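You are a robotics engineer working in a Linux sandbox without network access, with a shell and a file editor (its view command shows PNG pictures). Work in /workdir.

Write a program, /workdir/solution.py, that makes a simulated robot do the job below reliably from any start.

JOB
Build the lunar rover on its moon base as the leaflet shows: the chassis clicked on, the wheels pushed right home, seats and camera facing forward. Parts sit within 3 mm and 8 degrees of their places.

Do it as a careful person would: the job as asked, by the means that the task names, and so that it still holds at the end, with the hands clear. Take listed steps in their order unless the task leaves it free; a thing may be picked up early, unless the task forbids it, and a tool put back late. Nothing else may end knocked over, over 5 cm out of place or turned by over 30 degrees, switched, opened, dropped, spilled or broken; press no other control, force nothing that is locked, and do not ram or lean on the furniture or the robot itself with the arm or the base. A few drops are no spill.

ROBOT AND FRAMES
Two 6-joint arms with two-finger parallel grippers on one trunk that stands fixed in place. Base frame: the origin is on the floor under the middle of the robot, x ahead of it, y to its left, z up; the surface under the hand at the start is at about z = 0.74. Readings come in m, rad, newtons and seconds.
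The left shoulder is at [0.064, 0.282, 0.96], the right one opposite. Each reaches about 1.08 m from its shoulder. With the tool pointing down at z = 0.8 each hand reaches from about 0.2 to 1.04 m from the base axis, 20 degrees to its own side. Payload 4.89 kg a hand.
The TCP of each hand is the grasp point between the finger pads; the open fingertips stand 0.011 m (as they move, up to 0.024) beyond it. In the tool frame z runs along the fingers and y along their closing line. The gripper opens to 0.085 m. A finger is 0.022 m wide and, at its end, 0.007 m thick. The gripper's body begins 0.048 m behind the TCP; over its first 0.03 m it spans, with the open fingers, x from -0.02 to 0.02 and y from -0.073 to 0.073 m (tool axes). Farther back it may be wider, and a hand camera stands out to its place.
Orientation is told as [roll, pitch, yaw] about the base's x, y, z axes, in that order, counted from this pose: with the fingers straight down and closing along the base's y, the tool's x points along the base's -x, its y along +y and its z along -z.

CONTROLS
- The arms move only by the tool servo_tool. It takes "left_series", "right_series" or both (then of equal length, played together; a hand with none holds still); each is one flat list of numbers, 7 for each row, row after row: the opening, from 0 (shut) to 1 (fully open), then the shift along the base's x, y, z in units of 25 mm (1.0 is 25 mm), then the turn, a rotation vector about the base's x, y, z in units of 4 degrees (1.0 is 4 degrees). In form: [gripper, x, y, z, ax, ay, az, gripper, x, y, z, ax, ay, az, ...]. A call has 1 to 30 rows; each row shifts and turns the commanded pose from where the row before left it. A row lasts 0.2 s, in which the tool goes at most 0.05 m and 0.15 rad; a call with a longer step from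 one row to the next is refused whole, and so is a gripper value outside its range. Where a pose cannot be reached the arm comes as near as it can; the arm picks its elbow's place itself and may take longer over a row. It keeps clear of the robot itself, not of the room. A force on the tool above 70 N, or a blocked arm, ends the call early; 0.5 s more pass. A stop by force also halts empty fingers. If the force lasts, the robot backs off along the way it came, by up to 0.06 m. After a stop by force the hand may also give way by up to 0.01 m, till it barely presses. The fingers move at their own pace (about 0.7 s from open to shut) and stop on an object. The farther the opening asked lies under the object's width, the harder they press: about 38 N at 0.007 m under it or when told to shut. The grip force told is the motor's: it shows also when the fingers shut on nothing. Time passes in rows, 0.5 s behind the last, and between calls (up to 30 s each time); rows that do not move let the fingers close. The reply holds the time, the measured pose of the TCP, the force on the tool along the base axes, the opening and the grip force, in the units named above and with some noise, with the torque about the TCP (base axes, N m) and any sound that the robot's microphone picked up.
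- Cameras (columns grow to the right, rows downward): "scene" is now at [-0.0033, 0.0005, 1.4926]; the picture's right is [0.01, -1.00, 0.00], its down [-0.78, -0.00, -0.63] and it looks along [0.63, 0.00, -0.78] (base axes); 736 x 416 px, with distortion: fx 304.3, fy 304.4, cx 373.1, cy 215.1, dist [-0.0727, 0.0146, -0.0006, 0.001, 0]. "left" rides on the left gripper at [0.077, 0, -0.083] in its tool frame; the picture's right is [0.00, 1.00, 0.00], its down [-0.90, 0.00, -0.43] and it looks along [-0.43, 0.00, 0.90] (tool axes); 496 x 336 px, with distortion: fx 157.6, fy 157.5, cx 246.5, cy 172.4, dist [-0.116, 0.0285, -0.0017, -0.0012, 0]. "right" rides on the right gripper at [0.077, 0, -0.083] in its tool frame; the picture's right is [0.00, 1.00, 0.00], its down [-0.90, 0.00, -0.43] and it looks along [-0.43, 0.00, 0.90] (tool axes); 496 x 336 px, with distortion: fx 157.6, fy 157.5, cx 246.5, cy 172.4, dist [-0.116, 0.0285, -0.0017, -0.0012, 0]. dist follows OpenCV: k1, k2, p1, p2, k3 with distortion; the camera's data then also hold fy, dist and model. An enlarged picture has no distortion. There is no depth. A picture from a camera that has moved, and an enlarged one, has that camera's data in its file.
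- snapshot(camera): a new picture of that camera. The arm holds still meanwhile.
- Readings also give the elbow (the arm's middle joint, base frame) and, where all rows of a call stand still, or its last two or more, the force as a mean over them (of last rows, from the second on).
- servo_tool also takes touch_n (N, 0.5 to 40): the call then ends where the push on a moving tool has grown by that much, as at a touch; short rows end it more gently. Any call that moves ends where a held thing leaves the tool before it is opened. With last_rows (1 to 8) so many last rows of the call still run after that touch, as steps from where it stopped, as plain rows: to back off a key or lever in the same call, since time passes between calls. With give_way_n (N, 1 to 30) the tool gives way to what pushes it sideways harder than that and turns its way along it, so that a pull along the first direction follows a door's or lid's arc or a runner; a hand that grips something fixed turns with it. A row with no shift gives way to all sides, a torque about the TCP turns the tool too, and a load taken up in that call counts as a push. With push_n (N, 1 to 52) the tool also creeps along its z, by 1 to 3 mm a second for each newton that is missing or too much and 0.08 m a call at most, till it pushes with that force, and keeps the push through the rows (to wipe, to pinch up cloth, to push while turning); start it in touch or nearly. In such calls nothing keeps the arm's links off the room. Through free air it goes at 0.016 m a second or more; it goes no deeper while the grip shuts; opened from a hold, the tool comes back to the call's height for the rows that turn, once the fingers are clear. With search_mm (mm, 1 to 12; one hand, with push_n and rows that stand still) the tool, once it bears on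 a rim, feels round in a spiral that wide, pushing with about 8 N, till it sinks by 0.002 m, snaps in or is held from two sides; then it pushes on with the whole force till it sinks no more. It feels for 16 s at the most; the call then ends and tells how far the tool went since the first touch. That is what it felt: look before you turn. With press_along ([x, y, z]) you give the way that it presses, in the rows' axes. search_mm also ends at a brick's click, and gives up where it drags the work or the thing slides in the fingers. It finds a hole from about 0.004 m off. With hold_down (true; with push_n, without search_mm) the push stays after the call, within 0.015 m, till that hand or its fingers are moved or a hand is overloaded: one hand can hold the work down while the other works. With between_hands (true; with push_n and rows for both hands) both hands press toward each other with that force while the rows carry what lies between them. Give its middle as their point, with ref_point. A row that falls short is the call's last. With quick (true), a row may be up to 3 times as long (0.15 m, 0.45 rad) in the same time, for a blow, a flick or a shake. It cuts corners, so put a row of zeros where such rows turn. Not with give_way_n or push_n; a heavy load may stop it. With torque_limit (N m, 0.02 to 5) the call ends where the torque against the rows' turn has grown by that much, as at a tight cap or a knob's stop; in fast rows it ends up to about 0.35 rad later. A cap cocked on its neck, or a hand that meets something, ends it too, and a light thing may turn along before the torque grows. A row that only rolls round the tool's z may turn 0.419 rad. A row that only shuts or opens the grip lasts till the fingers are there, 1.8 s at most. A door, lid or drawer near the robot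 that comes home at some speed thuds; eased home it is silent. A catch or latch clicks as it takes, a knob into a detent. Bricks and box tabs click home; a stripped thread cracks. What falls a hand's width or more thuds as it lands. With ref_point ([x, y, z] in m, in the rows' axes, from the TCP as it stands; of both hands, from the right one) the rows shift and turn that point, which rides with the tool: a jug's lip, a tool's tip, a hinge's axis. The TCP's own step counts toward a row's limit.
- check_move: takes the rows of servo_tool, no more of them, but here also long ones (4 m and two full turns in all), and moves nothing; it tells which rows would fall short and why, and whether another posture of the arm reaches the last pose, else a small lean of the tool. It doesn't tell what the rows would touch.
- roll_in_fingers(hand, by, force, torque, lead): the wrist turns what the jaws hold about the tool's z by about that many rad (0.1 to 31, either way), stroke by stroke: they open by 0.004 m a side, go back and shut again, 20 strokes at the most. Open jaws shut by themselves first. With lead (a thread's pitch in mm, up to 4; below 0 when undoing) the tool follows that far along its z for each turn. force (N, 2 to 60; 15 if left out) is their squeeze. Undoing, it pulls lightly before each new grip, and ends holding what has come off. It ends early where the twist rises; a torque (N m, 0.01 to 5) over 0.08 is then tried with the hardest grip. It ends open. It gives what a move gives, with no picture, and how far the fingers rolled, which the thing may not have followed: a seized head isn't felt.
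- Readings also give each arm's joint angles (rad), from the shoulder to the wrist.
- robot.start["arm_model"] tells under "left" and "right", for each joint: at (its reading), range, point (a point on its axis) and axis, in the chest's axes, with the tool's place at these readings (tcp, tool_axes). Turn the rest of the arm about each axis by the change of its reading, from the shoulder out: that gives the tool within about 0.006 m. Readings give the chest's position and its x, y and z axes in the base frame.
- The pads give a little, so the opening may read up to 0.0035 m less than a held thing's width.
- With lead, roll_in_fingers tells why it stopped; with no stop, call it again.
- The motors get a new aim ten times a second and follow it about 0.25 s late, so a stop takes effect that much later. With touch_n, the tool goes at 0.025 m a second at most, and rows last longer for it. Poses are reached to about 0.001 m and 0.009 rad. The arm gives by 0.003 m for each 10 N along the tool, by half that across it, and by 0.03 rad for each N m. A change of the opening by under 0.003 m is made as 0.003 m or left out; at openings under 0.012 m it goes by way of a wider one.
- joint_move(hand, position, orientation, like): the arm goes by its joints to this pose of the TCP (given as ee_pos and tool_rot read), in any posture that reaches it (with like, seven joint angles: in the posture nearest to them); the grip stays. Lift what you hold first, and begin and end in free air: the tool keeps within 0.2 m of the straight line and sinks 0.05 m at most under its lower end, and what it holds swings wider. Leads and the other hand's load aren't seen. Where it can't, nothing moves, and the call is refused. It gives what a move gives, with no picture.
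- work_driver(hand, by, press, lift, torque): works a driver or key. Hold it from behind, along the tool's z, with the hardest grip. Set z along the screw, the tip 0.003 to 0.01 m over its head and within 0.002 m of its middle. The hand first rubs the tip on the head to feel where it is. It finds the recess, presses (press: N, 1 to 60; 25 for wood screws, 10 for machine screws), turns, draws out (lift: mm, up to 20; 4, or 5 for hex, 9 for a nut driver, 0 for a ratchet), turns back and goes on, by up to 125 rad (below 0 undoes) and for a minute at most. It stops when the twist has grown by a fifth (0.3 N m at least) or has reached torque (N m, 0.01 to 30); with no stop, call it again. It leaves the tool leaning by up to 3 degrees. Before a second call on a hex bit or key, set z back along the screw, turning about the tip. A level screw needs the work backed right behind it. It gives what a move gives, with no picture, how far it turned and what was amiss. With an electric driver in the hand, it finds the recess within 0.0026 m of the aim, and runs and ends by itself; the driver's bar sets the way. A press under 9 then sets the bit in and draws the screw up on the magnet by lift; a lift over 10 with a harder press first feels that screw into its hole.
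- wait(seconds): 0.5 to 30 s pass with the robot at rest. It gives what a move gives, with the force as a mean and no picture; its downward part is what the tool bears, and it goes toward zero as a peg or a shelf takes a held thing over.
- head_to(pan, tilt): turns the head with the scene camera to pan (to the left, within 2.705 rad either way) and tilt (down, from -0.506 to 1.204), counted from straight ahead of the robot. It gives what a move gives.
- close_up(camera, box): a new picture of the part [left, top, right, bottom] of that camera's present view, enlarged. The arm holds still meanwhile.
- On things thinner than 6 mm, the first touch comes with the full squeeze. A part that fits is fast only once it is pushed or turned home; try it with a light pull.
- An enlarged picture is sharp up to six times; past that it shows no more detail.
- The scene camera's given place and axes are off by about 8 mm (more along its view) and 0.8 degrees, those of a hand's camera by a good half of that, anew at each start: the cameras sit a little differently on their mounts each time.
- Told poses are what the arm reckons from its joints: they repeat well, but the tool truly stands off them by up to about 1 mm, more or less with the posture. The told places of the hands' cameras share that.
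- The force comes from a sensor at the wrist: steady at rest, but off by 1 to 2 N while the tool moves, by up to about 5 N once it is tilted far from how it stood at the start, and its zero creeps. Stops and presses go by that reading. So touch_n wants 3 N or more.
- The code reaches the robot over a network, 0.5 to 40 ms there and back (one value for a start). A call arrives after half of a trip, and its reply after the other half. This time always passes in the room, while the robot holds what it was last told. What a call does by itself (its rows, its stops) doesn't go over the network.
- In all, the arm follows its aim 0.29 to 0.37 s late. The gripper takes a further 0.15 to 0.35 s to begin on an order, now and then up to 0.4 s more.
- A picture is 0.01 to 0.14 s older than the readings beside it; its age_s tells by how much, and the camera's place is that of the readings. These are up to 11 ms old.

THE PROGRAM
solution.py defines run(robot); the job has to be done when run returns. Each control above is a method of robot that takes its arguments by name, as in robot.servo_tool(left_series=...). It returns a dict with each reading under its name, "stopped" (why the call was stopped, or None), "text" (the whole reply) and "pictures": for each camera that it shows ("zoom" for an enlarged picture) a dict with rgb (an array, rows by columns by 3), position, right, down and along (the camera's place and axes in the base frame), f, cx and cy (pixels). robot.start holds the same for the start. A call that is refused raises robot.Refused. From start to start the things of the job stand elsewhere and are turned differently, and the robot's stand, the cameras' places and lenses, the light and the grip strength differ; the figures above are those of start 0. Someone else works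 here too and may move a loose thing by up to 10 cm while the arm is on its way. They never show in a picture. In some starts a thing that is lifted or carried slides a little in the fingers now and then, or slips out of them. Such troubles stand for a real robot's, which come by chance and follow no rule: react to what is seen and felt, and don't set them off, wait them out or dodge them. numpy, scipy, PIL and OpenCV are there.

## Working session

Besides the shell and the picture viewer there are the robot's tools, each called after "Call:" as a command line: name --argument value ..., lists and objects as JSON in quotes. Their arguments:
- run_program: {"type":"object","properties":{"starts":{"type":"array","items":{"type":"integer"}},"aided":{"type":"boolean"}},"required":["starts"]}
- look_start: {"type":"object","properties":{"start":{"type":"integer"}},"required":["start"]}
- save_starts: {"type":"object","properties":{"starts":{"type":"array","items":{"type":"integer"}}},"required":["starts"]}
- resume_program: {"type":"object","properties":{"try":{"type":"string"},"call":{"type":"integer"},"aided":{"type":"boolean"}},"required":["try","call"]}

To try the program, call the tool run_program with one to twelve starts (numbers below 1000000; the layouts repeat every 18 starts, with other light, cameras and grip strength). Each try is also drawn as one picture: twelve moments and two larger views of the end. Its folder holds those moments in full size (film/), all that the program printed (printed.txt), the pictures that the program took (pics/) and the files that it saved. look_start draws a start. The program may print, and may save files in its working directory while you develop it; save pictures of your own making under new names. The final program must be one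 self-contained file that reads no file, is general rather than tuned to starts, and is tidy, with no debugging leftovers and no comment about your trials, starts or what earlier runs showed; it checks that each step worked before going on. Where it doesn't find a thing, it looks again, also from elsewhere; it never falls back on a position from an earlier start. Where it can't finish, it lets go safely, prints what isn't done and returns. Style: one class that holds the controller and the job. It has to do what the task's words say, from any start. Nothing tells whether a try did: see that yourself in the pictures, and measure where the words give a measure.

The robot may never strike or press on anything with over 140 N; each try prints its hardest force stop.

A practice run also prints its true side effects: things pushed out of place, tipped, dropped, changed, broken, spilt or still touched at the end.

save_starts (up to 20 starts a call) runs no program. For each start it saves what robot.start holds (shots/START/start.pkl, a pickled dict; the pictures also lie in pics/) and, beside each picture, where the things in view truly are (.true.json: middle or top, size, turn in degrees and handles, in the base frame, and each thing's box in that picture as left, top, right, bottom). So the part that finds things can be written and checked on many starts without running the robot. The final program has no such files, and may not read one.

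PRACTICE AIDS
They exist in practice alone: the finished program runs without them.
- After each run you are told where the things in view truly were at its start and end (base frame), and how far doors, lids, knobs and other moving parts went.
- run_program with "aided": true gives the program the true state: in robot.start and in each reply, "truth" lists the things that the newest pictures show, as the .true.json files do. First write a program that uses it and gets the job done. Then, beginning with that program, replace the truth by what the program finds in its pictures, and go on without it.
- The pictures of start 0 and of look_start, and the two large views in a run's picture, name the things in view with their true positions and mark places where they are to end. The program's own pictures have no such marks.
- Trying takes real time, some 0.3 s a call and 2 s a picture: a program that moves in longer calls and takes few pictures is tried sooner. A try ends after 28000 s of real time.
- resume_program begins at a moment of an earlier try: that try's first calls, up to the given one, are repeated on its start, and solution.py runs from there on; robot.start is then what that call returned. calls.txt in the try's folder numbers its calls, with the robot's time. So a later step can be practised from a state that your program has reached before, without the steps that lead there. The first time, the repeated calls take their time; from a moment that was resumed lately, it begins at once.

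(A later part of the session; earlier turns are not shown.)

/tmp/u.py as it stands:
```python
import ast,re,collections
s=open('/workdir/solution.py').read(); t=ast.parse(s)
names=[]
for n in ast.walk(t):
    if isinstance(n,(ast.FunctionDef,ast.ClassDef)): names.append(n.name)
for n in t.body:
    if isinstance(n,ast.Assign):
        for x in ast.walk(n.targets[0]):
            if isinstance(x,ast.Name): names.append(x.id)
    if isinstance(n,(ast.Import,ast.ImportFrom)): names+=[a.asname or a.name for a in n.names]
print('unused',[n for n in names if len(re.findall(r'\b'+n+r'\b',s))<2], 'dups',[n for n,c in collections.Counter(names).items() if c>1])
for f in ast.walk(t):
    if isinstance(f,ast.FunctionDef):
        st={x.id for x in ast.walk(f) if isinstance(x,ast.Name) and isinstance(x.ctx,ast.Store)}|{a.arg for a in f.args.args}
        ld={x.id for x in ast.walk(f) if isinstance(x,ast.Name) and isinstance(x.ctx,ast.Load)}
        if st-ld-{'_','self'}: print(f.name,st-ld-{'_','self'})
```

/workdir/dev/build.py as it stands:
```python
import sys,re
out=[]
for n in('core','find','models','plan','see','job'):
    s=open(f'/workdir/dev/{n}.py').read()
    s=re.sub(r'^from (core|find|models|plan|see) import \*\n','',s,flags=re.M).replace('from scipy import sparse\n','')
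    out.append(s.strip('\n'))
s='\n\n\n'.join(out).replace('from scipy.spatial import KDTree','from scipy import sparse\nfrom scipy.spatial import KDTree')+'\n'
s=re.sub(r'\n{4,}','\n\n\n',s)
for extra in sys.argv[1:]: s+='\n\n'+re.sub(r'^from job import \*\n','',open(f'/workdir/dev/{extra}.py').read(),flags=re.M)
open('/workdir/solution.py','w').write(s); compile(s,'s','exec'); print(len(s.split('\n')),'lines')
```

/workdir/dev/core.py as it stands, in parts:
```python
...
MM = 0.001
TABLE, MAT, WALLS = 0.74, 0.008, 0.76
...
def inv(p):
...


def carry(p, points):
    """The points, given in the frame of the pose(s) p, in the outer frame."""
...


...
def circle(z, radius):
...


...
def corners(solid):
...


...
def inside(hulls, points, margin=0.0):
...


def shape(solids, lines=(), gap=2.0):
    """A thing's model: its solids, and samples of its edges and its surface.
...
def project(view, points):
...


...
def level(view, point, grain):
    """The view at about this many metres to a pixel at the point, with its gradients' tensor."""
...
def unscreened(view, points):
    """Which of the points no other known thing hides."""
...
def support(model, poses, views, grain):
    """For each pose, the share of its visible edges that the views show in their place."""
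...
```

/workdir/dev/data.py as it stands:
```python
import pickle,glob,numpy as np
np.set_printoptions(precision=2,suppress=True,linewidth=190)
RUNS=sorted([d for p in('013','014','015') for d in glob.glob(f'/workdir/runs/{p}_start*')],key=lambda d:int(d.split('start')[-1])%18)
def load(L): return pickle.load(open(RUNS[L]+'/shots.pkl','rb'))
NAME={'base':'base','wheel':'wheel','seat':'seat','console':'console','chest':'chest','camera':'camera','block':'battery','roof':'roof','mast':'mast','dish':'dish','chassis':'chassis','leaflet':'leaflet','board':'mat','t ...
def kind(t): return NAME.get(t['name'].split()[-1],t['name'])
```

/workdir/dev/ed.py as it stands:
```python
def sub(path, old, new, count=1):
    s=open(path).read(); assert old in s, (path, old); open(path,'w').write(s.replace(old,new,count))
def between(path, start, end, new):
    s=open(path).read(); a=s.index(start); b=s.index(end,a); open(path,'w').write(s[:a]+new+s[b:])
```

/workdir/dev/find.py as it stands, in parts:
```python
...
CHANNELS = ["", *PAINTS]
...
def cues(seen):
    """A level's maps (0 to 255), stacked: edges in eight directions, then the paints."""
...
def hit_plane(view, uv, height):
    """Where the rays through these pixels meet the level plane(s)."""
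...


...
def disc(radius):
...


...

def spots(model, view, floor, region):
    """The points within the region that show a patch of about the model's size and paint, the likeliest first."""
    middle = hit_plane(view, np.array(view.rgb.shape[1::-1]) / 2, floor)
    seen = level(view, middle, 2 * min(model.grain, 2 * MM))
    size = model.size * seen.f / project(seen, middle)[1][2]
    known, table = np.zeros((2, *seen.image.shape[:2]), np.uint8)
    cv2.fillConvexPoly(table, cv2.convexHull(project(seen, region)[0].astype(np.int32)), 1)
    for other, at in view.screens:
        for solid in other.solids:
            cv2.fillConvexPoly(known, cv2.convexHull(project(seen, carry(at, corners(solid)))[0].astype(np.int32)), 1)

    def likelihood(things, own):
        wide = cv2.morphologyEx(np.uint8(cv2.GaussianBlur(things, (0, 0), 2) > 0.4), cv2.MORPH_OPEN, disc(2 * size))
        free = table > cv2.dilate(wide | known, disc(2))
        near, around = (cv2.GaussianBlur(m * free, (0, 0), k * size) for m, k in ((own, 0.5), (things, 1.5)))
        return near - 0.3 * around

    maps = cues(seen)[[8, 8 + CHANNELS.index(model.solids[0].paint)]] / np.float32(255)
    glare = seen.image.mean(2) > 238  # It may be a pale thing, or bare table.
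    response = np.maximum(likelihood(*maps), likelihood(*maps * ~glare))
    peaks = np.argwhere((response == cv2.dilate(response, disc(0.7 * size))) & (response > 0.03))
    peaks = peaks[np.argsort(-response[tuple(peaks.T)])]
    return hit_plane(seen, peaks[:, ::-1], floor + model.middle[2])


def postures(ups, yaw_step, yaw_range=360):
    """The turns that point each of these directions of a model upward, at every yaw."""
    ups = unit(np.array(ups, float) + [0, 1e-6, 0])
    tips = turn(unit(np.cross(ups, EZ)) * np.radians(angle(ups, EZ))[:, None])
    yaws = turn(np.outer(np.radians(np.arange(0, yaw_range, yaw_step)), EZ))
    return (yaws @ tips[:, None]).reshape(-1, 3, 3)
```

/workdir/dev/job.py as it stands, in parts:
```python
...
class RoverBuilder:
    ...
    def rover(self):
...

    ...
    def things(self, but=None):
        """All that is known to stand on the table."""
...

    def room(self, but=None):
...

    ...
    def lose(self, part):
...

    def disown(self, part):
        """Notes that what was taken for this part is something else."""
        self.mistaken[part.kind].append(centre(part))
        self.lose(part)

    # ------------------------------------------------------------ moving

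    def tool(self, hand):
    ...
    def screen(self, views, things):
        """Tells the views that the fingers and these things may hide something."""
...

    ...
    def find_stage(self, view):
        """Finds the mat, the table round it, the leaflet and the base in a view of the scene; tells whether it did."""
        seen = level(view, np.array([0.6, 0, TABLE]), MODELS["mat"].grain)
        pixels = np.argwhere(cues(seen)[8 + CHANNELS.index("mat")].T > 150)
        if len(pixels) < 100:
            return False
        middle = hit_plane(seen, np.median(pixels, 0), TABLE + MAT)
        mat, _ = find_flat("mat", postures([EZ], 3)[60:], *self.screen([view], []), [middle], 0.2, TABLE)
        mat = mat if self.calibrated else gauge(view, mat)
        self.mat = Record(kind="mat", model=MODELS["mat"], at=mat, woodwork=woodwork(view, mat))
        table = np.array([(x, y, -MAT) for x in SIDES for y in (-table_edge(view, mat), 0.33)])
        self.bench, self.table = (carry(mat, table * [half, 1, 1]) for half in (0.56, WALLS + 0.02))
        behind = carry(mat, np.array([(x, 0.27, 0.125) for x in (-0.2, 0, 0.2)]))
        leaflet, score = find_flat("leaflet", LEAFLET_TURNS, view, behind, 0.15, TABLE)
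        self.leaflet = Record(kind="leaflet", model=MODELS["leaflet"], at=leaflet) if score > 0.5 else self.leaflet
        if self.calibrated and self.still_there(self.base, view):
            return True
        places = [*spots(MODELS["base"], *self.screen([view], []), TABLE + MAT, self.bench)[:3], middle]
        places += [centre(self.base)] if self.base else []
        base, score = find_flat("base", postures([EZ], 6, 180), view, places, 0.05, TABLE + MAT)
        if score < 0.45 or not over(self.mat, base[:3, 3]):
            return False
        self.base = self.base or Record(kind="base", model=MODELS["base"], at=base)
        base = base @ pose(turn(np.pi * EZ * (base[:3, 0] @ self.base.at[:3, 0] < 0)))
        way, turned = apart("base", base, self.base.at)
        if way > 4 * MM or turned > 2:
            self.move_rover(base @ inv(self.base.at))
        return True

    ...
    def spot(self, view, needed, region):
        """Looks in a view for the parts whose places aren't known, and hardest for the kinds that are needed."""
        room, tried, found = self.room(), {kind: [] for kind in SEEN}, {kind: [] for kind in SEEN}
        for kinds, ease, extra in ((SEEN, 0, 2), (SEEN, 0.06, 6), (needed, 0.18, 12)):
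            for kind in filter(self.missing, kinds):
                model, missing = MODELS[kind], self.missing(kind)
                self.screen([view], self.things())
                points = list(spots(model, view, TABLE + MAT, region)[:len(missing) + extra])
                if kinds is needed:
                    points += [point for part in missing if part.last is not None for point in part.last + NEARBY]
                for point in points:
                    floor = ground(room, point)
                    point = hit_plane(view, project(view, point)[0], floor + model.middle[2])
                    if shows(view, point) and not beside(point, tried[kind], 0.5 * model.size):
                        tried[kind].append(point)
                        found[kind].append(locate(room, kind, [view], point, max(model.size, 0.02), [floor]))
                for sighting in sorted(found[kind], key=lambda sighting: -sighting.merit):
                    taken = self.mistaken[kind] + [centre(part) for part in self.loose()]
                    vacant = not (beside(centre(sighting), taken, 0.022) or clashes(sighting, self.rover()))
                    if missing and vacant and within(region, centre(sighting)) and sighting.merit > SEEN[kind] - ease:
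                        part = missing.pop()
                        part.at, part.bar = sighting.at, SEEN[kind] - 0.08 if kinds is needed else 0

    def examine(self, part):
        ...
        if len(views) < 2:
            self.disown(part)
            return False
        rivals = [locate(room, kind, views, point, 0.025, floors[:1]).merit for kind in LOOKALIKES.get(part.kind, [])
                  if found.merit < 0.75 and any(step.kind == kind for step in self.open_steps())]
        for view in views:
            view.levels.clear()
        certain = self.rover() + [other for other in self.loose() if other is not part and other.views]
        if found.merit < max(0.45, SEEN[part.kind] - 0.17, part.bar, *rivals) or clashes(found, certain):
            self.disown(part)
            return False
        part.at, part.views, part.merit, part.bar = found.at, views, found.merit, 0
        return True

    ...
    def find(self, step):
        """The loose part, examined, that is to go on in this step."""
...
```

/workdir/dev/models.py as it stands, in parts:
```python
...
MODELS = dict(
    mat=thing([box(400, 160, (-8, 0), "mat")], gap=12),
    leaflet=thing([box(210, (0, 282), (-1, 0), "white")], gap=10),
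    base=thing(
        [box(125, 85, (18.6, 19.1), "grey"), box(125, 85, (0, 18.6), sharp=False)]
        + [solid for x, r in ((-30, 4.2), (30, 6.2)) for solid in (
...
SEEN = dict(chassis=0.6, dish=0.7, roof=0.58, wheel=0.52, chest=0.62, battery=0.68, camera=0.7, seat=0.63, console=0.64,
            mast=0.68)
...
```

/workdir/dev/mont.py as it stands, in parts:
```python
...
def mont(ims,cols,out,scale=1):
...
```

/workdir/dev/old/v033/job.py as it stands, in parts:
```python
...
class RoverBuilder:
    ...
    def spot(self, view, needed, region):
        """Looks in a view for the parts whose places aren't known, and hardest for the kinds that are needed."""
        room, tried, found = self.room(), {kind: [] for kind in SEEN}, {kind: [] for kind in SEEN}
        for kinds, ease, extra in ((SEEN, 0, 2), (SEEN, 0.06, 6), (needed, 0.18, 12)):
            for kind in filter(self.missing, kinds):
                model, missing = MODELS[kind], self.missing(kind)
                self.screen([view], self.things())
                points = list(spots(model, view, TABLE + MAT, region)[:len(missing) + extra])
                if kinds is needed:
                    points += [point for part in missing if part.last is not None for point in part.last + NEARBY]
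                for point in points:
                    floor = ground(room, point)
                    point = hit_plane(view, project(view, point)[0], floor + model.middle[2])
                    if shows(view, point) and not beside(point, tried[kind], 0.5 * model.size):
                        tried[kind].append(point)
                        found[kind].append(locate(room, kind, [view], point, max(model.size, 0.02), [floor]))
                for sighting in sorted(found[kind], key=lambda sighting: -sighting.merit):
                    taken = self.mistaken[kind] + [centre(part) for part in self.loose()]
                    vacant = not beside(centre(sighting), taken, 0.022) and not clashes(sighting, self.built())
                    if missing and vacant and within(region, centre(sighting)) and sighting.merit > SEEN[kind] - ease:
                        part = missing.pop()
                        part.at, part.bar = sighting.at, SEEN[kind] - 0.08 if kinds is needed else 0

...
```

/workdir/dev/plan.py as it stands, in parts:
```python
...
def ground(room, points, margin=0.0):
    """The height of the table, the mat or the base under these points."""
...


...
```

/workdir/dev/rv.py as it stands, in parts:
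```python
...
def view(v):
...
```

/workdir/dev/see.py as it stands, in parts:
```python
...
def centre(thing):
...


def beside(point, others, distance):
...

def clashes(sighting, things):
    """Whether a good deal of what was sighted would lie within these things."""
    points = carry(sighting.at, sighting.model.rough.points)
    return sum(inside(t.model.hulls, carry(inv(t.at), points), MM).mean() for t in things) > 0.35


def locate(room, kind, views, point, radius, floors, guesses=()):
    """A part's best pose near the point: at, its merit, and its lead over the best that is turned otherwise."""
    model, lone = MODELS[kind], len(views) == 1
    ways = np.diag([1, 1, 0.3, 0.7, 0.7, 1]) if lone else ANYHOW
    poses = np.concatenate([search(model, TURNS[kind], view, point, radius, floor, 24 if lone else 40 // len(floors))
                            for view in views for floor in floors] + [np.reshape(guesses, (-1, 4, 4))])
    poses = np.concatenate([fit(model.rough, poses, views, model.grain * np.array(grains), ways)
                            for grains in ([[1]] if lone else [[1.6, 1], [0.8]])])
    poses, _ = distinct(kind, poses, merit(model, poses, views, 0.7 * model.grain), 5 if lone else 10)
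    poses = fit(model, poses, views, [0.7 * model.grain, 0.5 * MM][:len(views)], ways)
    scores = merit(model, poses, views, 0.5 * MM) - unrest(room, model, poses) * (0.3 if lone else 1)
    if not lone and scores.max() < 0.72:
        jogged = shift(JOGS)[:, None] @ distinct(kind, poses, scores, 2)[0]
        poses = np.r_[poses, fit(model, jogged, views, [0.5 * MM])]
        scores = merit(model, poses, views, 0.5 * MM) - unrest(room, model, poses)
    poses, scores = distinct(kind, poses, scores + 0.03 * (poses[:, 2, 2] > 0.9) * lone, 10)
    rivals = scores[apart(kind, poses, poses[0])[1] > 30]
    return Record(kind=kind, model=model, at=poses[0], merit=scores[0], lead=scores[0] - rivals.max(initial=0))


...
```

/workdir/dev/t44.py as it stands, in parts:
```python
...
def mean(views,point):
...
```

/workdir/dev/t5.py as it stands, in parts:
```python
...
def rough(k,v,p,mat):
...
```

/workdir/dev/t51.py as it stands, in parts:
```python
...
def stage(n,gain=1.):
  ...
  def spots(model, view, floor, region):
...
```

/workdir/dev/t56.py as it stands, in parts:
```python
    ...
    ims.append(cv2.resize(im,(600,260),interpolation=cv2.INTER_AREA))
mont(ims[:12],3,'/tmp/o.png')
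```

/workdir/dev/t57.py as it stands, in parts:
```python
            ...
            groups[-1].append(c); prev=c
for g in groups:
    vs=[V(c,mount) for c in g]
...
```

```bash
cd /workdir/dev; export PYTHONPATH=.:$PYTHONPATH
python - <<'E'
from ed import *
between('see.py','def clashes(','def locate(','''def clashes(sighting, things, leaflet):
    """Whether a good deal of what was sighted would lie within these things, or behind the leaflet's pictures."""
    points = carry(sighting.at, sighting.model.rough.points)
    across, _, before = carry(inv(leaflet.at), points).T if leaflet else np.ones((3, 1))
    shares = [inside(t.model.hulls, carry(inv(t.at), points), MM).mean() for t in things]
    return sum(shares) > 0.35 or np.mean((np.abs(across) < 0.21) & (before < 0)) > 0.5


''')
sub('job.py','''                    vacant = not (beside(centre(sighting), taken, 0.022) or clashes(sighting, self.rover()))
''','''                    vacant = not beside(centre(sighting), taken, 0.022)
                    vacant = vacant and not clashes(sighting, self.rover(), self.leaflet)
''')
sub('job.py','''        if found.merit < max(0.45, SEEN[part.kind] - 0.17, part.bar, *rivals) or clashes(found, certain):
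''','''        bar = max(0.45, SEEN[part.kind] - 0.17, part.bar, *rivals)
        if found.merit < bar or clashes(found, certain, self.leaflet):
''')
sub('job.py','''        self.mistaken[part.kind].append(centre(part))
        self.lose(part)
''','''        self.mistaken[part.kind].append(centre(part))
        if part.bar:
            part.at = None
        self.lose(part)
''')
sub('job.py','''        pixels = np.argwhere(cues(seen)[8 + CHANNELS.index("mat")].T > 150)
        if len(pixels) < 100:
            return False
        middle = hit_plane(seen, np.median(pixels, 0), TABLE + MAT)
''','''        points = hit_plane(seen, np.argwhere(cues(seen)[8 + CHANNELS.index("mat")].T > 150), TABLE + MAT)
        points = points[np.abs(points[:, 1]) < 0.55]
        if len(points) < 100:
            return False
        middle = np.median(points, 0)
''')
E
grep -n "clashes\|\.bar" *.py | grep -v "^t[0-9]"; sed -n '/^def shaded/,/^def /p;/^def unscreened/,/^def /p' core.py
```

```text
job.py:77:        if part.bar:
job.py:305:                    vacant = vacant and not clashes(sighting, self.rover(), self.leaflet)
job.py:308:                        part.at, part.bar = sighting.at, SEEN[kind] - 0.08 if kinds is needed else 0
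job.py:340:        bar = max(0.45, SEEN[part.kind] - 0.17, part.bar, *rivals)
job.py:341:        if found.merit < bar or clashes(found, certain, self.leaflet):
job.py:344:        part.at, part.views, part.merit, part.bar = found.at, views, found.merit, 0
see.py:49:def clashes(sighting, things, leaflet):
def shaded(hulls, points, eye, margin, owner=None):
    """Which points have one of the solids, grown by margin, between them and the eye."""
    hidden = np.zeros(points.shape[:-1], bool)
    for k, (normal, offset) in enumerate(hulls):
        here, there = (np.float32(ends) @ np.float32(normal.T) - np.float32(offset + margin) for ends in (points, eye))
        t = here / (here - there + 1e-12)
        enter = np.where(here > 0, np.where(there > 0, 2, t), 0).max(-1)
        leave = np.where(there > 0, t, 1).min(-1)
        hidden = hidden | (enter < leave) & (True if owner is None else owner != k)
    return hidden


def outline(model, eye):
def unscreened(view, points):
    """Which of the points no other known thing hides."""
    free = np.ones(points.shape[:-1], bool)
    for model, at in view.screens:
        back = inv(at)
        free &= ~shaded(model.hulls, carry(back, points), carry(back, view.camera[None, :3, 3]), 1.2 * MM)
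    return free


def edge_pixels(model, poses, points, view):
```

```bash
cd /workdir/dev; export PYTHONPATH=.:$PYTHONPATH
cat >> t57.py <<'E'
    print('    screens',[len(v.screens) for v in vs],'support',support(f.model,f.at,vs,.5*MM),'free',[unscreened(v,carry(f.at,f.model.skin)).mean().round(2) for v in vs],'clash',clashes(f,[],me.leaflet))
E
sed -i 's/^for g in groups:/for g in groups[2:5]:/' t57.py; python t57.py; python -c "
from job import *
print(MODELS['leaflet'].rough.points.shape, MODELS['leaflet'].points.shape)"; sed -n '/^def thing/,/^def /p' core.py
```

```text
[17, 20, 23, 25, 26, 29, 32, 34, 36, 37, 40, 42]
0.8315227764845368 [ 0.732 -0.05   0.748]
[628, 630, 634, 636, 640] [ 0.929 -0.319  0.755] [ 0.15   0.018 -0.009] -> 0.68 [ 0.156  0.02  -0.01 ]
    screens [1, 1, 1, 1, 1] support [0.645] free [np.float64(0.23), np.float64(0.23), np.float64(0.23), np.float64(0.23), np.float64(0.23)] clash True
[671, 673, 675] [ 0.93  -0.275  0.754] [ 0.107  0.018 -0.01 ] -> 0.71 [ 0.084  0.02  -0.011]
    screens [1, 1, 1] support [0.74] free [np.float64(0.21), np.float64(0.21), np.float64(0.21)] clash True
(318, 3) (942, 3)
def thing(solids, lines=(), gap=2.0, fine_lines=()):
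    """A model with a rougher one for searching."""
    return Record(**vars(shape(solids, [*lines, *fine_lines], gap)), rough=shape(solids, lines, 2 * gap))


def shaded(hulls, points, eye, margin, owner=None):
```

```bash
cd /workdir/dev; export PYTHONPATH=.:$PYTHONPATH
python - <<'E'
from ed import *
sub('job.py','''        """Notes that what was taken for this part is something else."""
        self.mistaken[part.kind].append(centre(part))
        if part.bar:
            part.at = None
        self.lose(part)
''','''        """Notes that what was taken for this part is something else; a doubtful place isn't kept as its last."""
        self.mistaken[part.kind].append(centre(part))
        part.at = None if part.bar else part.at
        self.lose(part)
''')
E
rm /tmp/sc2/*.stage
A=($(ls /tmp/sc2 | grep pkl | sed 's/.pkl//'))
(OMP_NUM_THREADS=1 python t52.py 1 cur ${A[@]:0:60} > /tmp/a.txt 2>&1 & (OMP_NUM_THREADS=1 python t52.py 1.3 cur L{0..17};OMP_NUM_THREADS=1 python t52.py 1 cur ${A[@]:60}) > /tmp/b.txt 2>&1; wait); grep -h "\[\|Error" /tmp/a.txt /tmp/b.txt; cat /tmp/a.txt /tmp/b.txt | wc -l
```

```text
Still running in the background as job /tmp/bash_jobs.1000/efd90b3c5f8d (pid 21529).
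```

```bash
cat /tmp/bash_jobs.1000/efd90b3c5f8d/stdout /tmp/bash_jobs.1000/efd90b3c5f8d/stderr
```

```text
022_start80 1.0 cur 57 28s [battery needed] 
025_start109 1.0 cur 47 23s [wheel false 0.54] [wheel needed] 
025_start114 1.0 cur 68 34s [mast needed] 
026_start122 1.0 cur 93 68s [roof false 0.62] [roof needed] 
028_start149 1.0 cur 68 29s [mast needed] 
L0 1.3 cur 45 21s [wheel false 0.54] [wheel needed] 
L8 1.3 cur 69 33s [dish needed] 
L12 1.3 cur 79 46s [chassis needed] [chassis false 0.46] [chassis needed] [chassis false 0.46] [chassis needed] [chassis MISSING] 
L14 1.3 cur 89 74s [roof false 0.71] [roof needed] 
035_start2020 1.0 cur 41 22s [chest needed] 
117
```

```bash
cd /workdir/dev; export PYTHONPATH=.:$PYTHONPATH
cat > t58.py <<'E'
from t51 import *
import job
n,k,g=sys.argv[1].split(':'); me,v,tr=stage(n,float(g)); M=MODELS[k]; me.screen([v],me.things())
c=np.array(next(t['centre'] for t in tr if kind(t)==k)); S=find.spots(M,v,TABLE+MAT,me.bench); print(c,M.size,S[:4])
for p in S[:3]:
    f=locate(me.room(),k,[v],p,max(.02,M.size),[ground(me.room(),p)]); print(p,ground(me.room(),p),centre(f),round(f.merit,2))
E
python t58.py L12:chassis:1.3; python t58.py 022_start80:battery:1; python t58.py 026_start122:roof:1;  python t58.py 035_start2020:chest:1
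```

```text
[0.781 0.417 0.76 ] 0.05985711003714646 [[ 0.587  0.532  0.76 ]
 [ 0.509  0.321  0.76 ]
 [ 0.501  0.173  0.76 ]
 [ 0.628 -0.252  0.76 ]]
[0.587 0.532 0.76 ] 0.74 [0.586 0.593 0.752] 0.34
[0.509 0.321 0.76 ] 0.74 [0.517 0.267 0.751] 0.45
[0.501 0.173 0.76 ] 0.74 [0.518 0.224 0.751] 0.46
[0.39  0.114 0.76 ] 0.019975893768144244 [[ 0.367  0.112  0.763]
 [ 0.459  0.212  0.763]
 [ 0.711 -0.306  0.763]
 [ 0.469 -0.478  0.763]]
[0.367 0.112 0.763] 0.74 [0.389 0.111 0.758] 0.57
[0.459 0.212 0.763] 0.7480003577705134 [0.457 0.211 0.772] 0.59
[ 0.711 -0.306  0.763] 0.7480003577705134 [ 0.701 -0.3    0.772] 0.53
[0.395 0.047 0.753] 0.022349208950173442 [[0.507 0.415 0.755]
 [0.482 0.364 0.755]
 [0.711 0.527 0.755]
 [0.837 0.519 0.755]]
[0.507 0.415 0.755] 0.74 [0.491 0.387 0.765] 0.35
[0.482 0.364 0.755] 0.7480003577705134 [0.47  0.363 0.777] 0.39
[0.711 0.527 0.755] 0.74 [0.704 0.547 0.753] 0.44
[0.552 0.507 0.756] 0.018261554690622347 [[ 0.548  0.499  0.758]
 [ 0.499 -0.203  0.758]
 [ 0.5   -0.1    0.758]
 [ 0.56  -0.204  0.758]]
[0.548 0.499 0.758] 0.7480003577705134 [0.543 0.498 0.765] 0.52
[ 0.499 -0.203  0.758] 0.7480003577705134 [ 0.487 -0.204  0.77 ] 0.32
[ 0.5   -0.1    0.758] 0.7480003577705134 [ 0.489 -0.102  0.766] 0.28
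```

```bash
cd /workdir/dev; export PYTHONPATH=.:$PYTHONPATH
cat > t54.py <<'E'
from t51 import *
ims=[]; R=[]
class NP:
    def __getattr__(s,k): return getattr(np,k)
    def maximum(s,a,b):
        R[:]=[a,b]; return np.maximum(a,b)
find.np=NP()
for a in sys.argv[1:]:
    n,k,g=a.split(':'); me,v,tr=stage(n,float(g)); M=MODELS[k]; me.screen([v],me.things())
    S=find.spots(M,v,TABLE+MAT,me.bench); seen=level(v,hit_plane(v,np.array(v.rgb.shape[1::-1])/2,.748),2*min(M.grain,2*MM))
    im=np.uint8(np.clip(np.dstack([R[0]*600,R[1]*600,cues(seen)[8]*.6]),0,255)).copy()
    im=cv2.resize(im,None,fx=800/im.shape[1],fy=800/im.shape[1],interpolation=cv2.INTER_AREA); kk=800/seen.image.shape[1]
    for i,p in enumerate((project(seen,S)[0]*kk).astype(int)[:12]): cv2.putText(im,str(i),tuple(map(int,p)),0,.5,(255,255,255)); cv2.circle(im,tuple(map(int,p)),2,(255,0,255),-1)
    cv2.polylines(im,[cv2.convexHull(np.int32(project(seen,me.bench)[0]*kk))],True,(0,255,255))
    ims+=[cv2.resize(x,(800,400),interpolation=cv2.INTER_AREA) for x in (seen.image,im)]
mont(ims,2,'/tmp/o.png')
E
python t54.py L12:chassis:1.3 026_start122:roof:1
```

```text
(no output)
```

View /tmp/o.png

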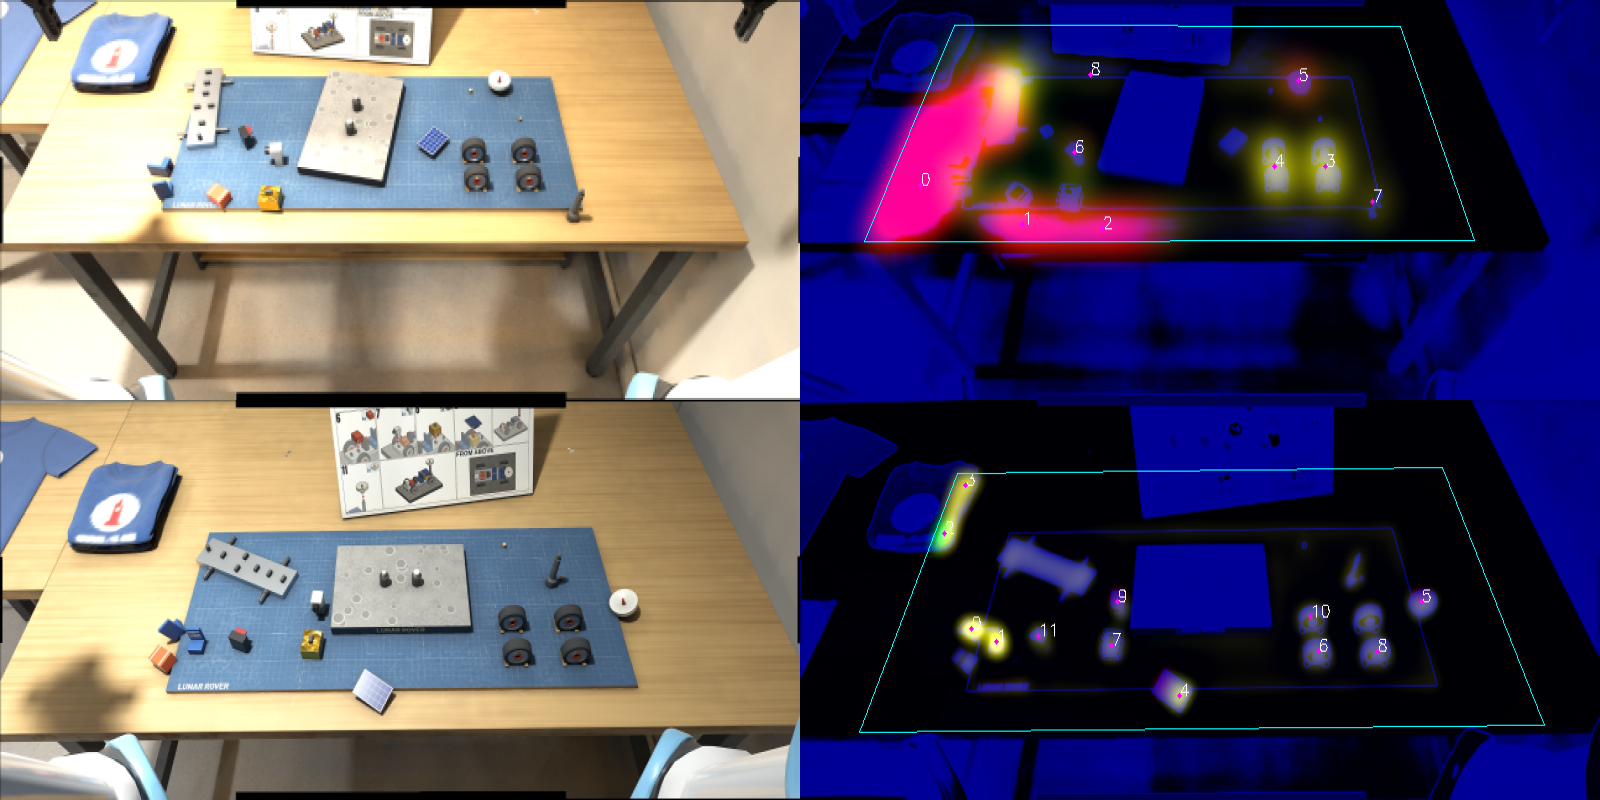

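```bash
cd /workdir/dev; export PYTHONPATH=.:$PYTHONPATH
python - <<'E'
from ed import *
between('find.py','def spots(','def postures(','''def spots(model, view, floor, region, count):
    """The likeliest points within the region that show a patch of about the model's size and paint.

    Glare may be a pale thing or bare table, so this many are picked for either reading of it.
    """
    middle = hit_plane(view, np.array(view.rgb.shape[1::-1]) / 2, floor)
    seen = level(view, middle, 2 * min(model.grain, 2 * MM))
    size = model.size * seen.f / project(seen, middle)[1][2]
    known, table = np.zeros((2, *seen.image.shape[:2]), np.uint8)
    cv2.fillConvexPoly(table, cv2.convexHull(project(seen, region)[0].astype(np.int32)), 1)
    for other, at in view.screens:
        for solid in other.solids:
            cv2.fillConvexPoly(known, cv2.convexHull(project(seen, carry(at, corners(solid)))[0].astype(np.int32)), 1)
    maps, found = cues(seen)[[8, 8 + CHANNELS.index(model.solids[0].paint)]] / np.float32(255), []
    for things, own in (maps, maps * (seen.image.mean(2) < 238)):
        wide = cv2.morphologyEx(np.uint8(cv2.GaussianBlur(things, (0, 0), 2) > 0.4), cv2.MORPH_OPEN, disc(2 * size))
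        free = table > cv2.dilate(wide | known, disc(2))
        response = cv2.GaussianBlur(own * free, (0, 0), 0.5 * size)
        response -= 0.3 * cv2.GaussianBlur(things * free, (0, 0), 1.5 * size)
        peaks = np.argwhere((response == cv2.dilate(response, disc(0.7 * size))) & (response > 0.03))
        found.append(peaks[np.argsort(-response[tuple(peaks.T)])[:count]])
    return hit_plane(seen, np.concatenate(found)[:, ::-1], floor + model.middle[2])


''')
sub('job.py','TABLE + MAT, self.bench)[:3], middle]','TABLE + MAT, self.bench, 2), middle]')
sub('job.py','region)[:len(missing) + extra])','region, len(missing) + extra))')
E
sed -n '/def find_stage/,/def calibrate_hand/p' job.py | grep -n spots
A=($(ls /tmp/sc2 | grep pkl | sed 's/.pkl//'))
(OMP_NUM_THREADS=1 python t52.py 1 cur ${A[@]:0:60} > /tmp/a.txt 2>&1 & (OMP_NUM_THREADS=1 python t52.py 1.3 cur L{0..17};OMP_NUM_THREADS=1 python t52.py 1 cur ${A[@]:60}) > /tmp/b.txt 2>&1; wait); grep -h "\[\|Error" /tmp/a.txt /tmp/b.txt; cat /tmp/a.txt /tmp/b.txt | wc -l
```

```text
19:        places = [*spots(MODELS["base"], *self.screen([view], []), TABLE + MAT, self.bench, 2), middle]
Still running in the background as job /tmp/bash_jobs.1000/18fb9cbe5cae (pid 21975).
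```

```bash
sleep 45; grep -h "\[\|Error" /tmp/a.txt /tmp/b.txt; cat /tmp/a.txt /tmp/b.txt | wc -l
```

```text
022_start80 1.0 cur 59 27s [battery needed] 
025_start109 1.0 cur 57 28s [wheel false 0.54] [wheel needed] 
026_start122 1.0 cur 103 79s [roof false 0.62] [roof needed] 
L0 1.3 cur 59 27s [wheel false 0.54] [wheel needed] 
L14 1.3 cur 102 64s [roof false 0.71] [roof needed] 
035_start2020 1.0 cur 51 26s [chest needed] 
106
```

```bash
cd /workdir/dev; export PYTHONPATH=.:$PYTHONPATH; sleep 120; grep -h "\[\|Error" /tmp/a.txt /tmp/b.txt | tail -n +7; cat /tmp/a.txt /tmp/b.txt | wc -l
python build.py; cd ..; awk 'length>120' solution.py; python /tmp/u.py; mkdir -p dev/old/v038; cp dev/{core,find,models,plan,see,job}.py solution.py dev/old/v038/; md5sum solution.py
```

```text
117
1851 lines
unused ['__init__'] dups ['run', 'MODELS', 'SAME']
8a592b590d668ec2964248fb4bdaefa1  solution.py
```

Call:
run_program --starts '[3017,3007,3008,3010,3021,3022]'

```text
start 3017: the program ran to its end; ended at 1016 s after 535 calls; force stops 0; side effects: none; picture: runs/038_start3017/film.png
truly, at the start (base frame, m): moon base middle [0.732, -0.05, 0.772], turned -90.0 degrees; rover wheel middle [0.597, -0.249, 0.772], turned -90.0 degrees; rover wheel middle [0.657, -0.249, 0.772], turned -90.0 degrees; rover wheel middle [0.597, -0.349, 0.772], turned -90.0 degrees; rover wheel middle [0.657, -0.349, 0.772], turned -90.0 degrees; rover seat middle [0.643, 0.294, 0.767], turned 175.0 degrees; rover seat middle [0.583, 0.293, 0.767], turned -62.0 degrees; control console middle [0.583, 0.383, 0.751], turned 83.0 degrees; sample chest middle [0.611, 0.237, 0.758], turned 45.0 degrees; rover camera middle [0.662, 0.143, 0.767], turned 15.0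 degrees; battery block middle [0.857, 0.044, 0.763], turned -28.0 degrees; solar roof middle [0.541, -0.24, 0.752], turned -170.0 degrees; aerial mast middle [0.751, -0.415, 0.784], turned -5.0 degrees; aerial dish middle [0.599, -0.439, 0.763], turned -135.0 degrees; rover chassis middle [0.772, 0.22, 0.76], turned -87.0 degrees; rover board middle [0.712, -0.05, 0.748], turned -90.0 degrees
truly, at the end (base frame, m): moon base middle [0.732, -0.05, 0.772], turned -90.0 degrees; rover wheel middle [0.775, 0.014, 0.793], turned -90.0 degrees; rover wheel middle [0.689, 0.014, 0.793], turned -90.0 degrees; rover wheel middle [0.775, -0.114, 0.793], turned -90.0 degrees; rover wheel middle [0.689, -0.114, 0.793], turned -90.0 degrees; rover seat middle [0.717, -0.059, 0.819], turned -90.0 degrees; rover seat middle [0.746, -0.059, 0.819], turned -90.0 degrees; control console middle [0.732, -0.027, 0.815], turned -90.0 degrees; sample chest middle [0.733, 0.005, 0.81], turned -90.0 degrees; rover camera middle [0.732, 0.043, 0.819], turned -90.0 degrees; battery block middle [0.732, -0.102, 0.815], turned -90.0 degrees; solar roof middle [0.731, -0.102, 0.829], turned 90.0 degrees; aerial mast middle [0.732, -0.138, 0.836], turned 97.0 degrees; aerial dish middle [0.732, -0.138, 0.877], turned -105.0 degrees; rover chassis middle [0.732, -0.05, 0.8], turned -90.0 degrees
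The rover is built.

start 3007: the program ran to its end; ended at 937 s after 514 calls; force stops 0; side effects: none; picture: runs/038_start3007/film.png
truly, at the start (base frame, m): moon base middle [0.672, -0.072, 0.772], turned 170.0 degrees; rover wheel middle [0.55, -0.307, 0.772], turned -90.0 degrees; rover wheel middle [0.61, -0.307, 0.772], turned -90.0 degrees; rover wheel middle [0.55, -0.407, 0.772], turned -90.0 degrees; rover wheel middle [0.61, -0.407, 0.772], turned -90.0 degrees; rover seat middle [0.593, 0.236, 0.767], turned -10.0 degrees; rover seat middle [0.515, 0.285, 0.767], turned 31.0 degrees; control console middle [0.649, 0.136, 0.763], turned -4.0 degrees; sample chest middle [0.594, 0.291, 0.758], turned 121.0 degrees; rover camera middle [0.634, 0.088, 0.767], turned 106.0 degrees; battery block middle [0.58, 0.073, 0.763], turned -119.0 degrees; solar roof middle [0.691, -0.342, 0.755], turned 14.0 degrees; aerial mast middle [0.581, -0.211, 0.784], turned -143.0 degrees; aerial dish middle [0.822, -0.398, 0.763], turned 111.0 degrees; rover chassis middle [0.788, 0.205, 0.76], turned -10.0 degrees; rover board middle [0.665, -0.108, 0.748], turned -90.0 degrees
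truly, at the end (base frame, m): moon base middle [0.672, -0.073, 0.772], turned 170.0 degrees; rover wheel middle [0.728, -0.126, 0.793], turned -10.0 degrees; rover wheel middle [0.743, -0.041, 0.793], turned -10.0 degrees; rover wheel middle [0.602, -0.104, 0.793], turned -10.0 degrees; rover wheel middle [0.617, -0.019, 0.793], turned -10.0 degrees; rover seat middle [0.666, -0.056, 0.819], turned 170.0 degrees; rover seat middle [0.661, -0.086, 0.819], turned 169.0 degrees; control console middle [0.695, -0.076, 0.815], turned 170.0 degrees; sample chest middle [0.726, -0.082, 0.81], turned 170.0 degrees; rover camera middle [0.764, -0.088, 0.819], turned 170.0 degrees; battery block middle [0.621, -0.063, 0.815], turned 170.0 degrees; solar roof middle [0.621, -0.064, 0.829], turned -10.0 degrees; aerial mast middle [0.586, -0.057, 0.836], turned -155.0 degrees; aerial dish middle [0.585, -0.057, 0.877], turned 146.0 degrees; rover chassis middle [0.672, -0.073, 0.8], turned 170.0 degrees
The rover is built.

start 3008: the program ran to its end; ended at 970 s after 530 calls; force stops 0; side effects: none; picture: runs/038_start3008/film.png
truly, at the start (base frame, m): moon base middle [0.641, -0.052, 0.772], turned -175.0 degrees; rover wheel middle [0.532, -0.207, 0.772], turned -91.0 degrees; rover wheel middle [0.592, -0.209, 0.772], turned -91.0 degrees; rover wheel middle [0.529, -0.307, 0.772], turned -91.0 degrees; rover wheel middle [0.589, -0.309, 0.772], turned -91.0 degrees; rover seat middle [0.609, 0.37, 0.767], turned -115.0 degrees; rover seat middle [0.514, 0.334, 0.767], turned 21.0 degrees; control console middle [0.607, 0.261, 0.763], turned -101.0 degrees; sample chest middle [0.546, 0.39, 0.758], turned -53.0 degrees; rover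 camera middle [0.624, 0.144, 0.767], turned 89.0 degrees; battery block middle [0.492, 0.248, 0.762], turned 111.0 degrees; solar roof middle [0.703, -0.364, 0.755], turned 25.0 degrees; aerial mast middle [0.807, 0.096, 0.784], turned -155.0 degrees; aerial dish middle [0.492, -0.355, 0.763], turned -174.0 degrees; rover chassis middle [0.729, 0.272, 0.76], turned 96.0 degrees; rover board middle [0.651, -0.012, 0.748], turned -91.0 degrees
truly, at the end (base frame, m): moon base middle [0.641, -0.052, 0.772], turned -175.0 degrees; rover wheel middle [0.709, -0.09, 0.793], turned 5.0 degrees; rover wheel middle [0.702, -0.004, 0.793], turned 5.0 degrees; rover wheel middle [0.581, -0.101, 0.793], turned -175.0 degrees; rover wheel middle [0.574, -0.015, 0.793], turned 5.0 degrees; rover seat middle [0.634, -0.067, 0.819], turned -175.0 degrees; rover seat middle [0.631, -0.038, 0.819], turned -175.0 degrees; control console middle [0.663, -0.05, 0.815], turned -176.0 degrees; sample chest middle [0.696, -0.048, 0.81], turned 4.0 degrees; rover camera middle [0.733, -0.045, 0.819], turned -176.0 degrees; battery block middle [0.59, -0.056, 0.815], turned -175.0 degrees; solar roof middle [0.59, -0.057, 0.829], turned 5.0 degrees; aerial mast middle [0.554, -0.06, 0.836], turned -129.0 degrees; aerial dish middle [0.554, -0.06, 0.877], turned -139.0 degrees; rover chassis middle [0.641, -0.052, 0.8], turned -175.0 degrees
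The rover is built.

start 3010: the program ran to its end; ended at 957 s after 527 calls; force stops 0; side effects: none; picture: runs/038_start3010/film.png
truly, at the start (base frame, m): moon base middle [0.632, 0.1, 0.772], turned -90.0 degrees; rover wheel middle [0.497, -0.099, 0.772], turned -90.0 degrees; rover wheel middle [0.557, -0.099, 0.772], turned -90.0 degrees; rover wheel middle [0.497, -0.199, 0.772], turned -90.0 degrees; rover wheel middle [0.557, -0.199, 0.772], turned -90.0 degrees; rover seat middle [0.548, 0.421, 0.767], turned -84.0 degrees; rover seat middle [0.467, 0.488, 0.767], turned 157.0 degrees; control console middle [0.518, 0.323, 0.763], turned -45.0 degrees; sample chest middle [0.552, 0.507, 0.756], turned -21.0 degrees; rover camera middle [0.573, 0.283, 0.767], turned -108.0 degrees; battery block middle [0.467, 0.04, 0.763], turned 123.0 degrees; solar roof middle [0.605, -0.278, 0.755], turned -84.0 degrees; aerial mast middle [0.633, -0.16, 0.784], turned -82.0 degrees; aerial dish middle [0.644, -0.096, 0.763], turned 128.0 degrees; rover chassis middle [0.748, 0.398, 0.76], turned -13.0 degrees; rover board middle [0.612, 0.1, 0.748], turned -90.0 degrees
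truly, at the end (base frame, m): moon base middle [0.632, 0.1, 0.772], turned -90.0 degrees; rover wheel middle [0.675, 0.164, 0.793], turned -90.0 degrees; rover wheel middle [0.589, 0.164, 0.793], turned -90.0 degrees; rover wheel middle [0.675, 0.036, 0.793], turned -90.0 degrees; rover wheel middle [0.589, 0.036, 0.793], turned -90.0 degrees; rover seat middle [0.617, 0.091, 0.819], turned -90.0 degrees; rover seat middle [0.646, 0.091, 0.819], turned -90.0 degrees; control console middle [0.632, 0.122, 0.815], turned -89.0 degrees; sample chest middle [0.632, 0.155, 0.81], turned -90.0 degrees; rover camera middle [0.631, 0.192, 0.819], turned -90.0 degrees; battery block middle [0.632, 0.048, 0.815], turned 90.0 degrees; solar roof middle [0.632, 0.048, 0.829], turned 90.0 degrees; aerial mast middle [0.632, 0.012, 0.836], turned -11.0 degrees; aerial dish middle [0.632, 0.012, 0.877], turned 144.0 degrees; rover chassis middle [0.632, 0.1, 0.8], turned -90.0 degrees
The rover is built.

start 3021: the program ran to its end; ended at 966 s after 525 calls; force stops 0; side effects: none; picture: runs/038_start3021/film.png
truly, at the start (base frame, m): moon base middle [0.557, -0.032, 0.772], turned 81.0 degrees; rover wheel middle [0.397, -0.249, 0.772], turned -90.0 degrees; rover wheel middle [0.457, -0.249, 0.772], turned -90.0 degrees; rover wheel middle [0.397, -0.349, 0.772], turned -90.0 degrees; rover wheel middle [0.457, -0.349, 0.772], turned -90.0 degrees; rover seat middle [0.448, 0.367, 0.759], turned -31.0 degrees; rover seat middle [0.394, 0.334, 0.767], turned -32.0 degrees; control console middle [0.512, 0.352, 0.763], turned 104.0 degrees; sample chest middle [0.446, 0.218, 0.758], turned -1.0 degrees; rover camera middle [0.45, 0.172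, 0.767], turned -10.0 degrees; battery block middle [0.396, 0.105, 0.763], turned 7.0 degrees; solar roof middle [0.639, -0.36, 0.755], turned 52.0 degrees; aerial mast middle [0.382, -0.047, 0.784], turned -55.0 degrees; aerial dish middle [0.334, -0.175, 0.755], turned -60.0 degrees; rover chassis middle [0.572, 0.22, 0.76], turned -87.0 degrees; rover leaflet middle [0.799, 0.058, 0.873], turned -89.0 degrees
truly, at the end (base frame, m): moon base middle [0.557, -0.032, 0.772], turned 81.0 degrees; rover wheel middle [0.504, -0.089, 0.793], turned -99.0 degrees; rover wheel middle [0.59, -0.102, 0.793], turned -99.0 degrees; rover wheel middle [0.524, 0.038, 0.793], turned -99.0 degrees; rover wheel middle [0.609, 0.025, 0.793], turned -99.0 degrees; rover seat middle [0.544, -0.021, 0.819], turned 81.0 degrees; rover seat middle [0.572, -0.026, 0.819], turned 81.0 degrees; control console middle [0.553, -0.054, 0.815], turned 81.0 degrees; sample chest middle [0.548, -0.086, 0.81], turned 81.0 degrees; rover camera middle [0.543, -0.123, 0.819], turned 81.0 degrees; battery block middle [0.565, 0.02, 0.815], turned -99.0 degrees; solar roof middle [0.565, 0.02, 0.829], turned 81.0 degrees; aerial mast middle [0.571, 0.055, 0.836], turned -6.0 degrees; aerial dish middle [0.571, 0.055, 0.877], turned -23.0 degrees; rover chassis middle [0.557, -0.032, 0.8], turned 81.0 degrees
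The rover is built.

start 3022: the program ran to its end; ended at 1049 s after 543 calls; force stops 0; side effects: none; picture: runs/038_start3022/film.png
truly, at the start (base frame, m): moon base middle [0.633, 0.034, 0.772], turned -90.0 degrees; rover wheel middle [0.498, -0.165, 0.772], turned -90.0 degrees; rover wheel middle [0.558, -0.165, 0.772], turned -90.0 degrees; rover wheel middle [0.499, -0.265, 0.772], turned -90.0 degrees; rover wheel middle [0.559, -0.265, 0.772], turned -90.0 degrees; rover seat middle [0.567, 0.384, 0.767], turned -82.0 degrees; rover seat middle [0.506, 0.449, 0.759], turned -107.0 degrees; control console middle [0.566, 0.451, 0.751], turned -91.0 degrees; sample chest middle [0.488, 0.327, 0.758], turned -56.0 degrees; rover camera middle [0.555, 0.206, 0.767], turned -128.0 degrees; battery block middle [0.439, 0.131, 0.76], turned -46.0 degrees; solar roof middle [0.535, -0.337, 0.755], turned -179.0 degrees; aerial mast middle [0.472, -0.34, 0.784], turned 6.0 degrees; aerial dish middle [0.618, -0.24, 0.763], turned 146.0 degrees; rover chassis middle [0.672, 0.304, 0.76], turned -87.0 degrees; rover board middle [0.613, 0.034, 0.748], turned -90.0 degrees
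truly, at the end (base frame, m): moon base middle [0.633, 0.034, 0.772], turned -90.0 degrees; rover wheel middle [0.676, 0.098, 0.793], turned -90.0 degrees; rover wheel middle [0.589, 0.098, 0.793], turned -90.0 degrees; rover wheel middle [0.676, -0.03, 0.793], turned -90.0 degrees; rover wheel middle [0.59, -0.03, 0.793], turned -90.0 degrees; rover seat middle [0.618, 0.024, 0.819], turned -90.0 degrees; rover seat middle [0.647, 0.025, 0.819], turned -90.0 degrees; control console middle [0.633, 0.056, 0.815], turned -89.0 degrees; sample chest middle [0.632, 0.089, 0.81], turned -90.0 degrees; rover camera middle [0.633, 0.126, 0.819], turned -90.0 degrees; battery block middle [0.633, -0.018, 0.815], turned 91.0 degrees; solar roof middle [0.633, -0.018, 0.829], turned -90.0 degrees; aerial mast middle [0.633, -0.054, 0.836], turned 108.0 degrees; aerial dish middle [0.633, -0.054, 0.877], turned 161.0 degrees; rover chassis middle [0.633, 0.034, 0.8], turned -90.0 degrees
The rover is built.
```

View /workdir/runs/038_start3021/film.png

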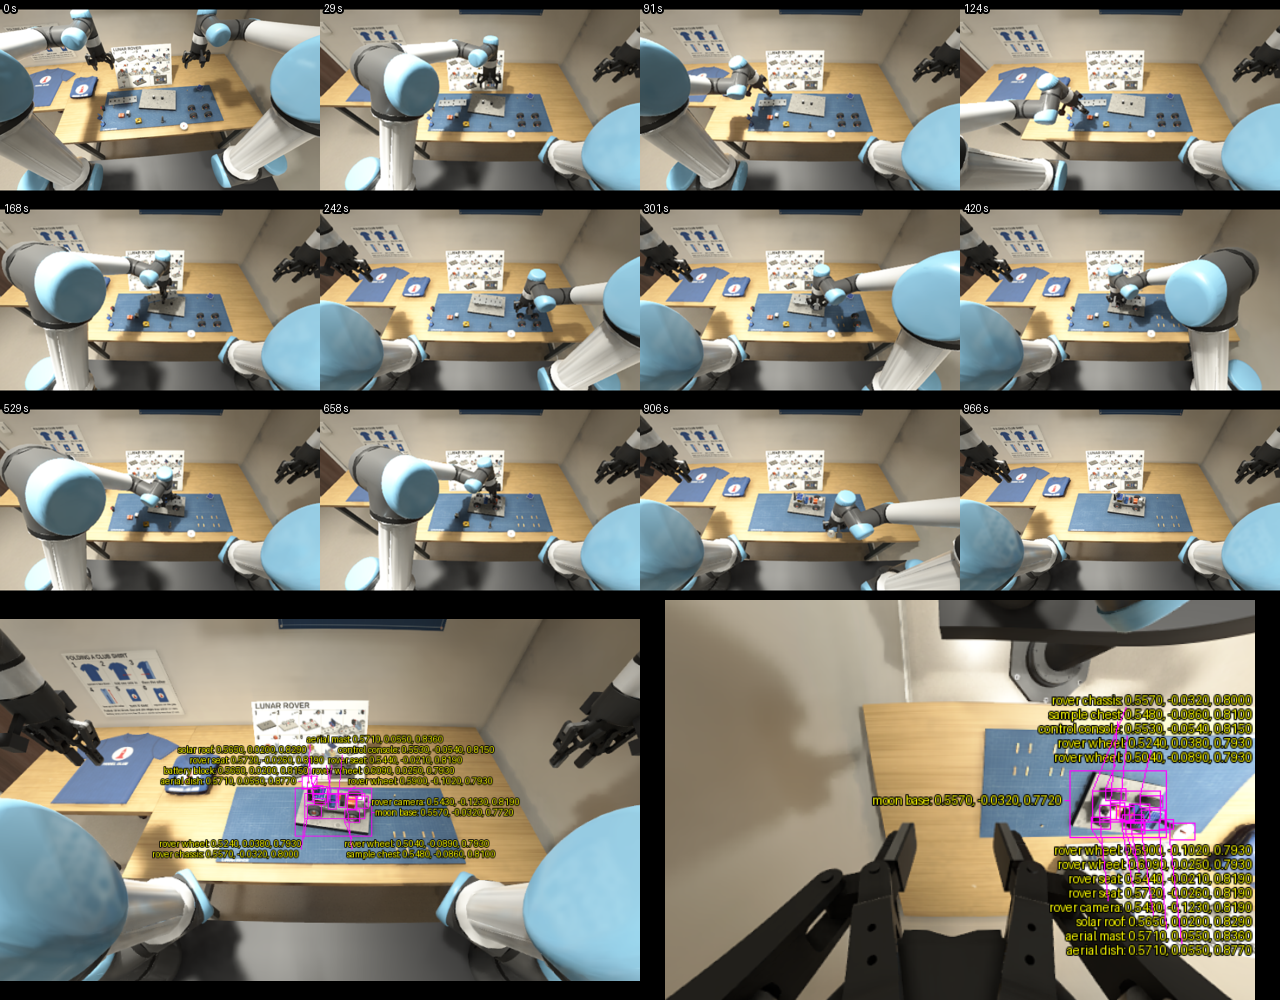

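```bash
cd /workdir; for d in runs/038*; do echo $d; cat $d/printed.txt; done; df -h /workdir | tail -1
```

```text
runs/038_start3007
The rover is built.
runs/038_start3008
The rover is built.
runs/038_start3010
The rover is built.
runs/038_start3017
The rover is built.
runs/038_start3021
The rover is built.
runs/038_start3022
The rover is built.
/dev/vda        252G   17G   65G  20% /
```

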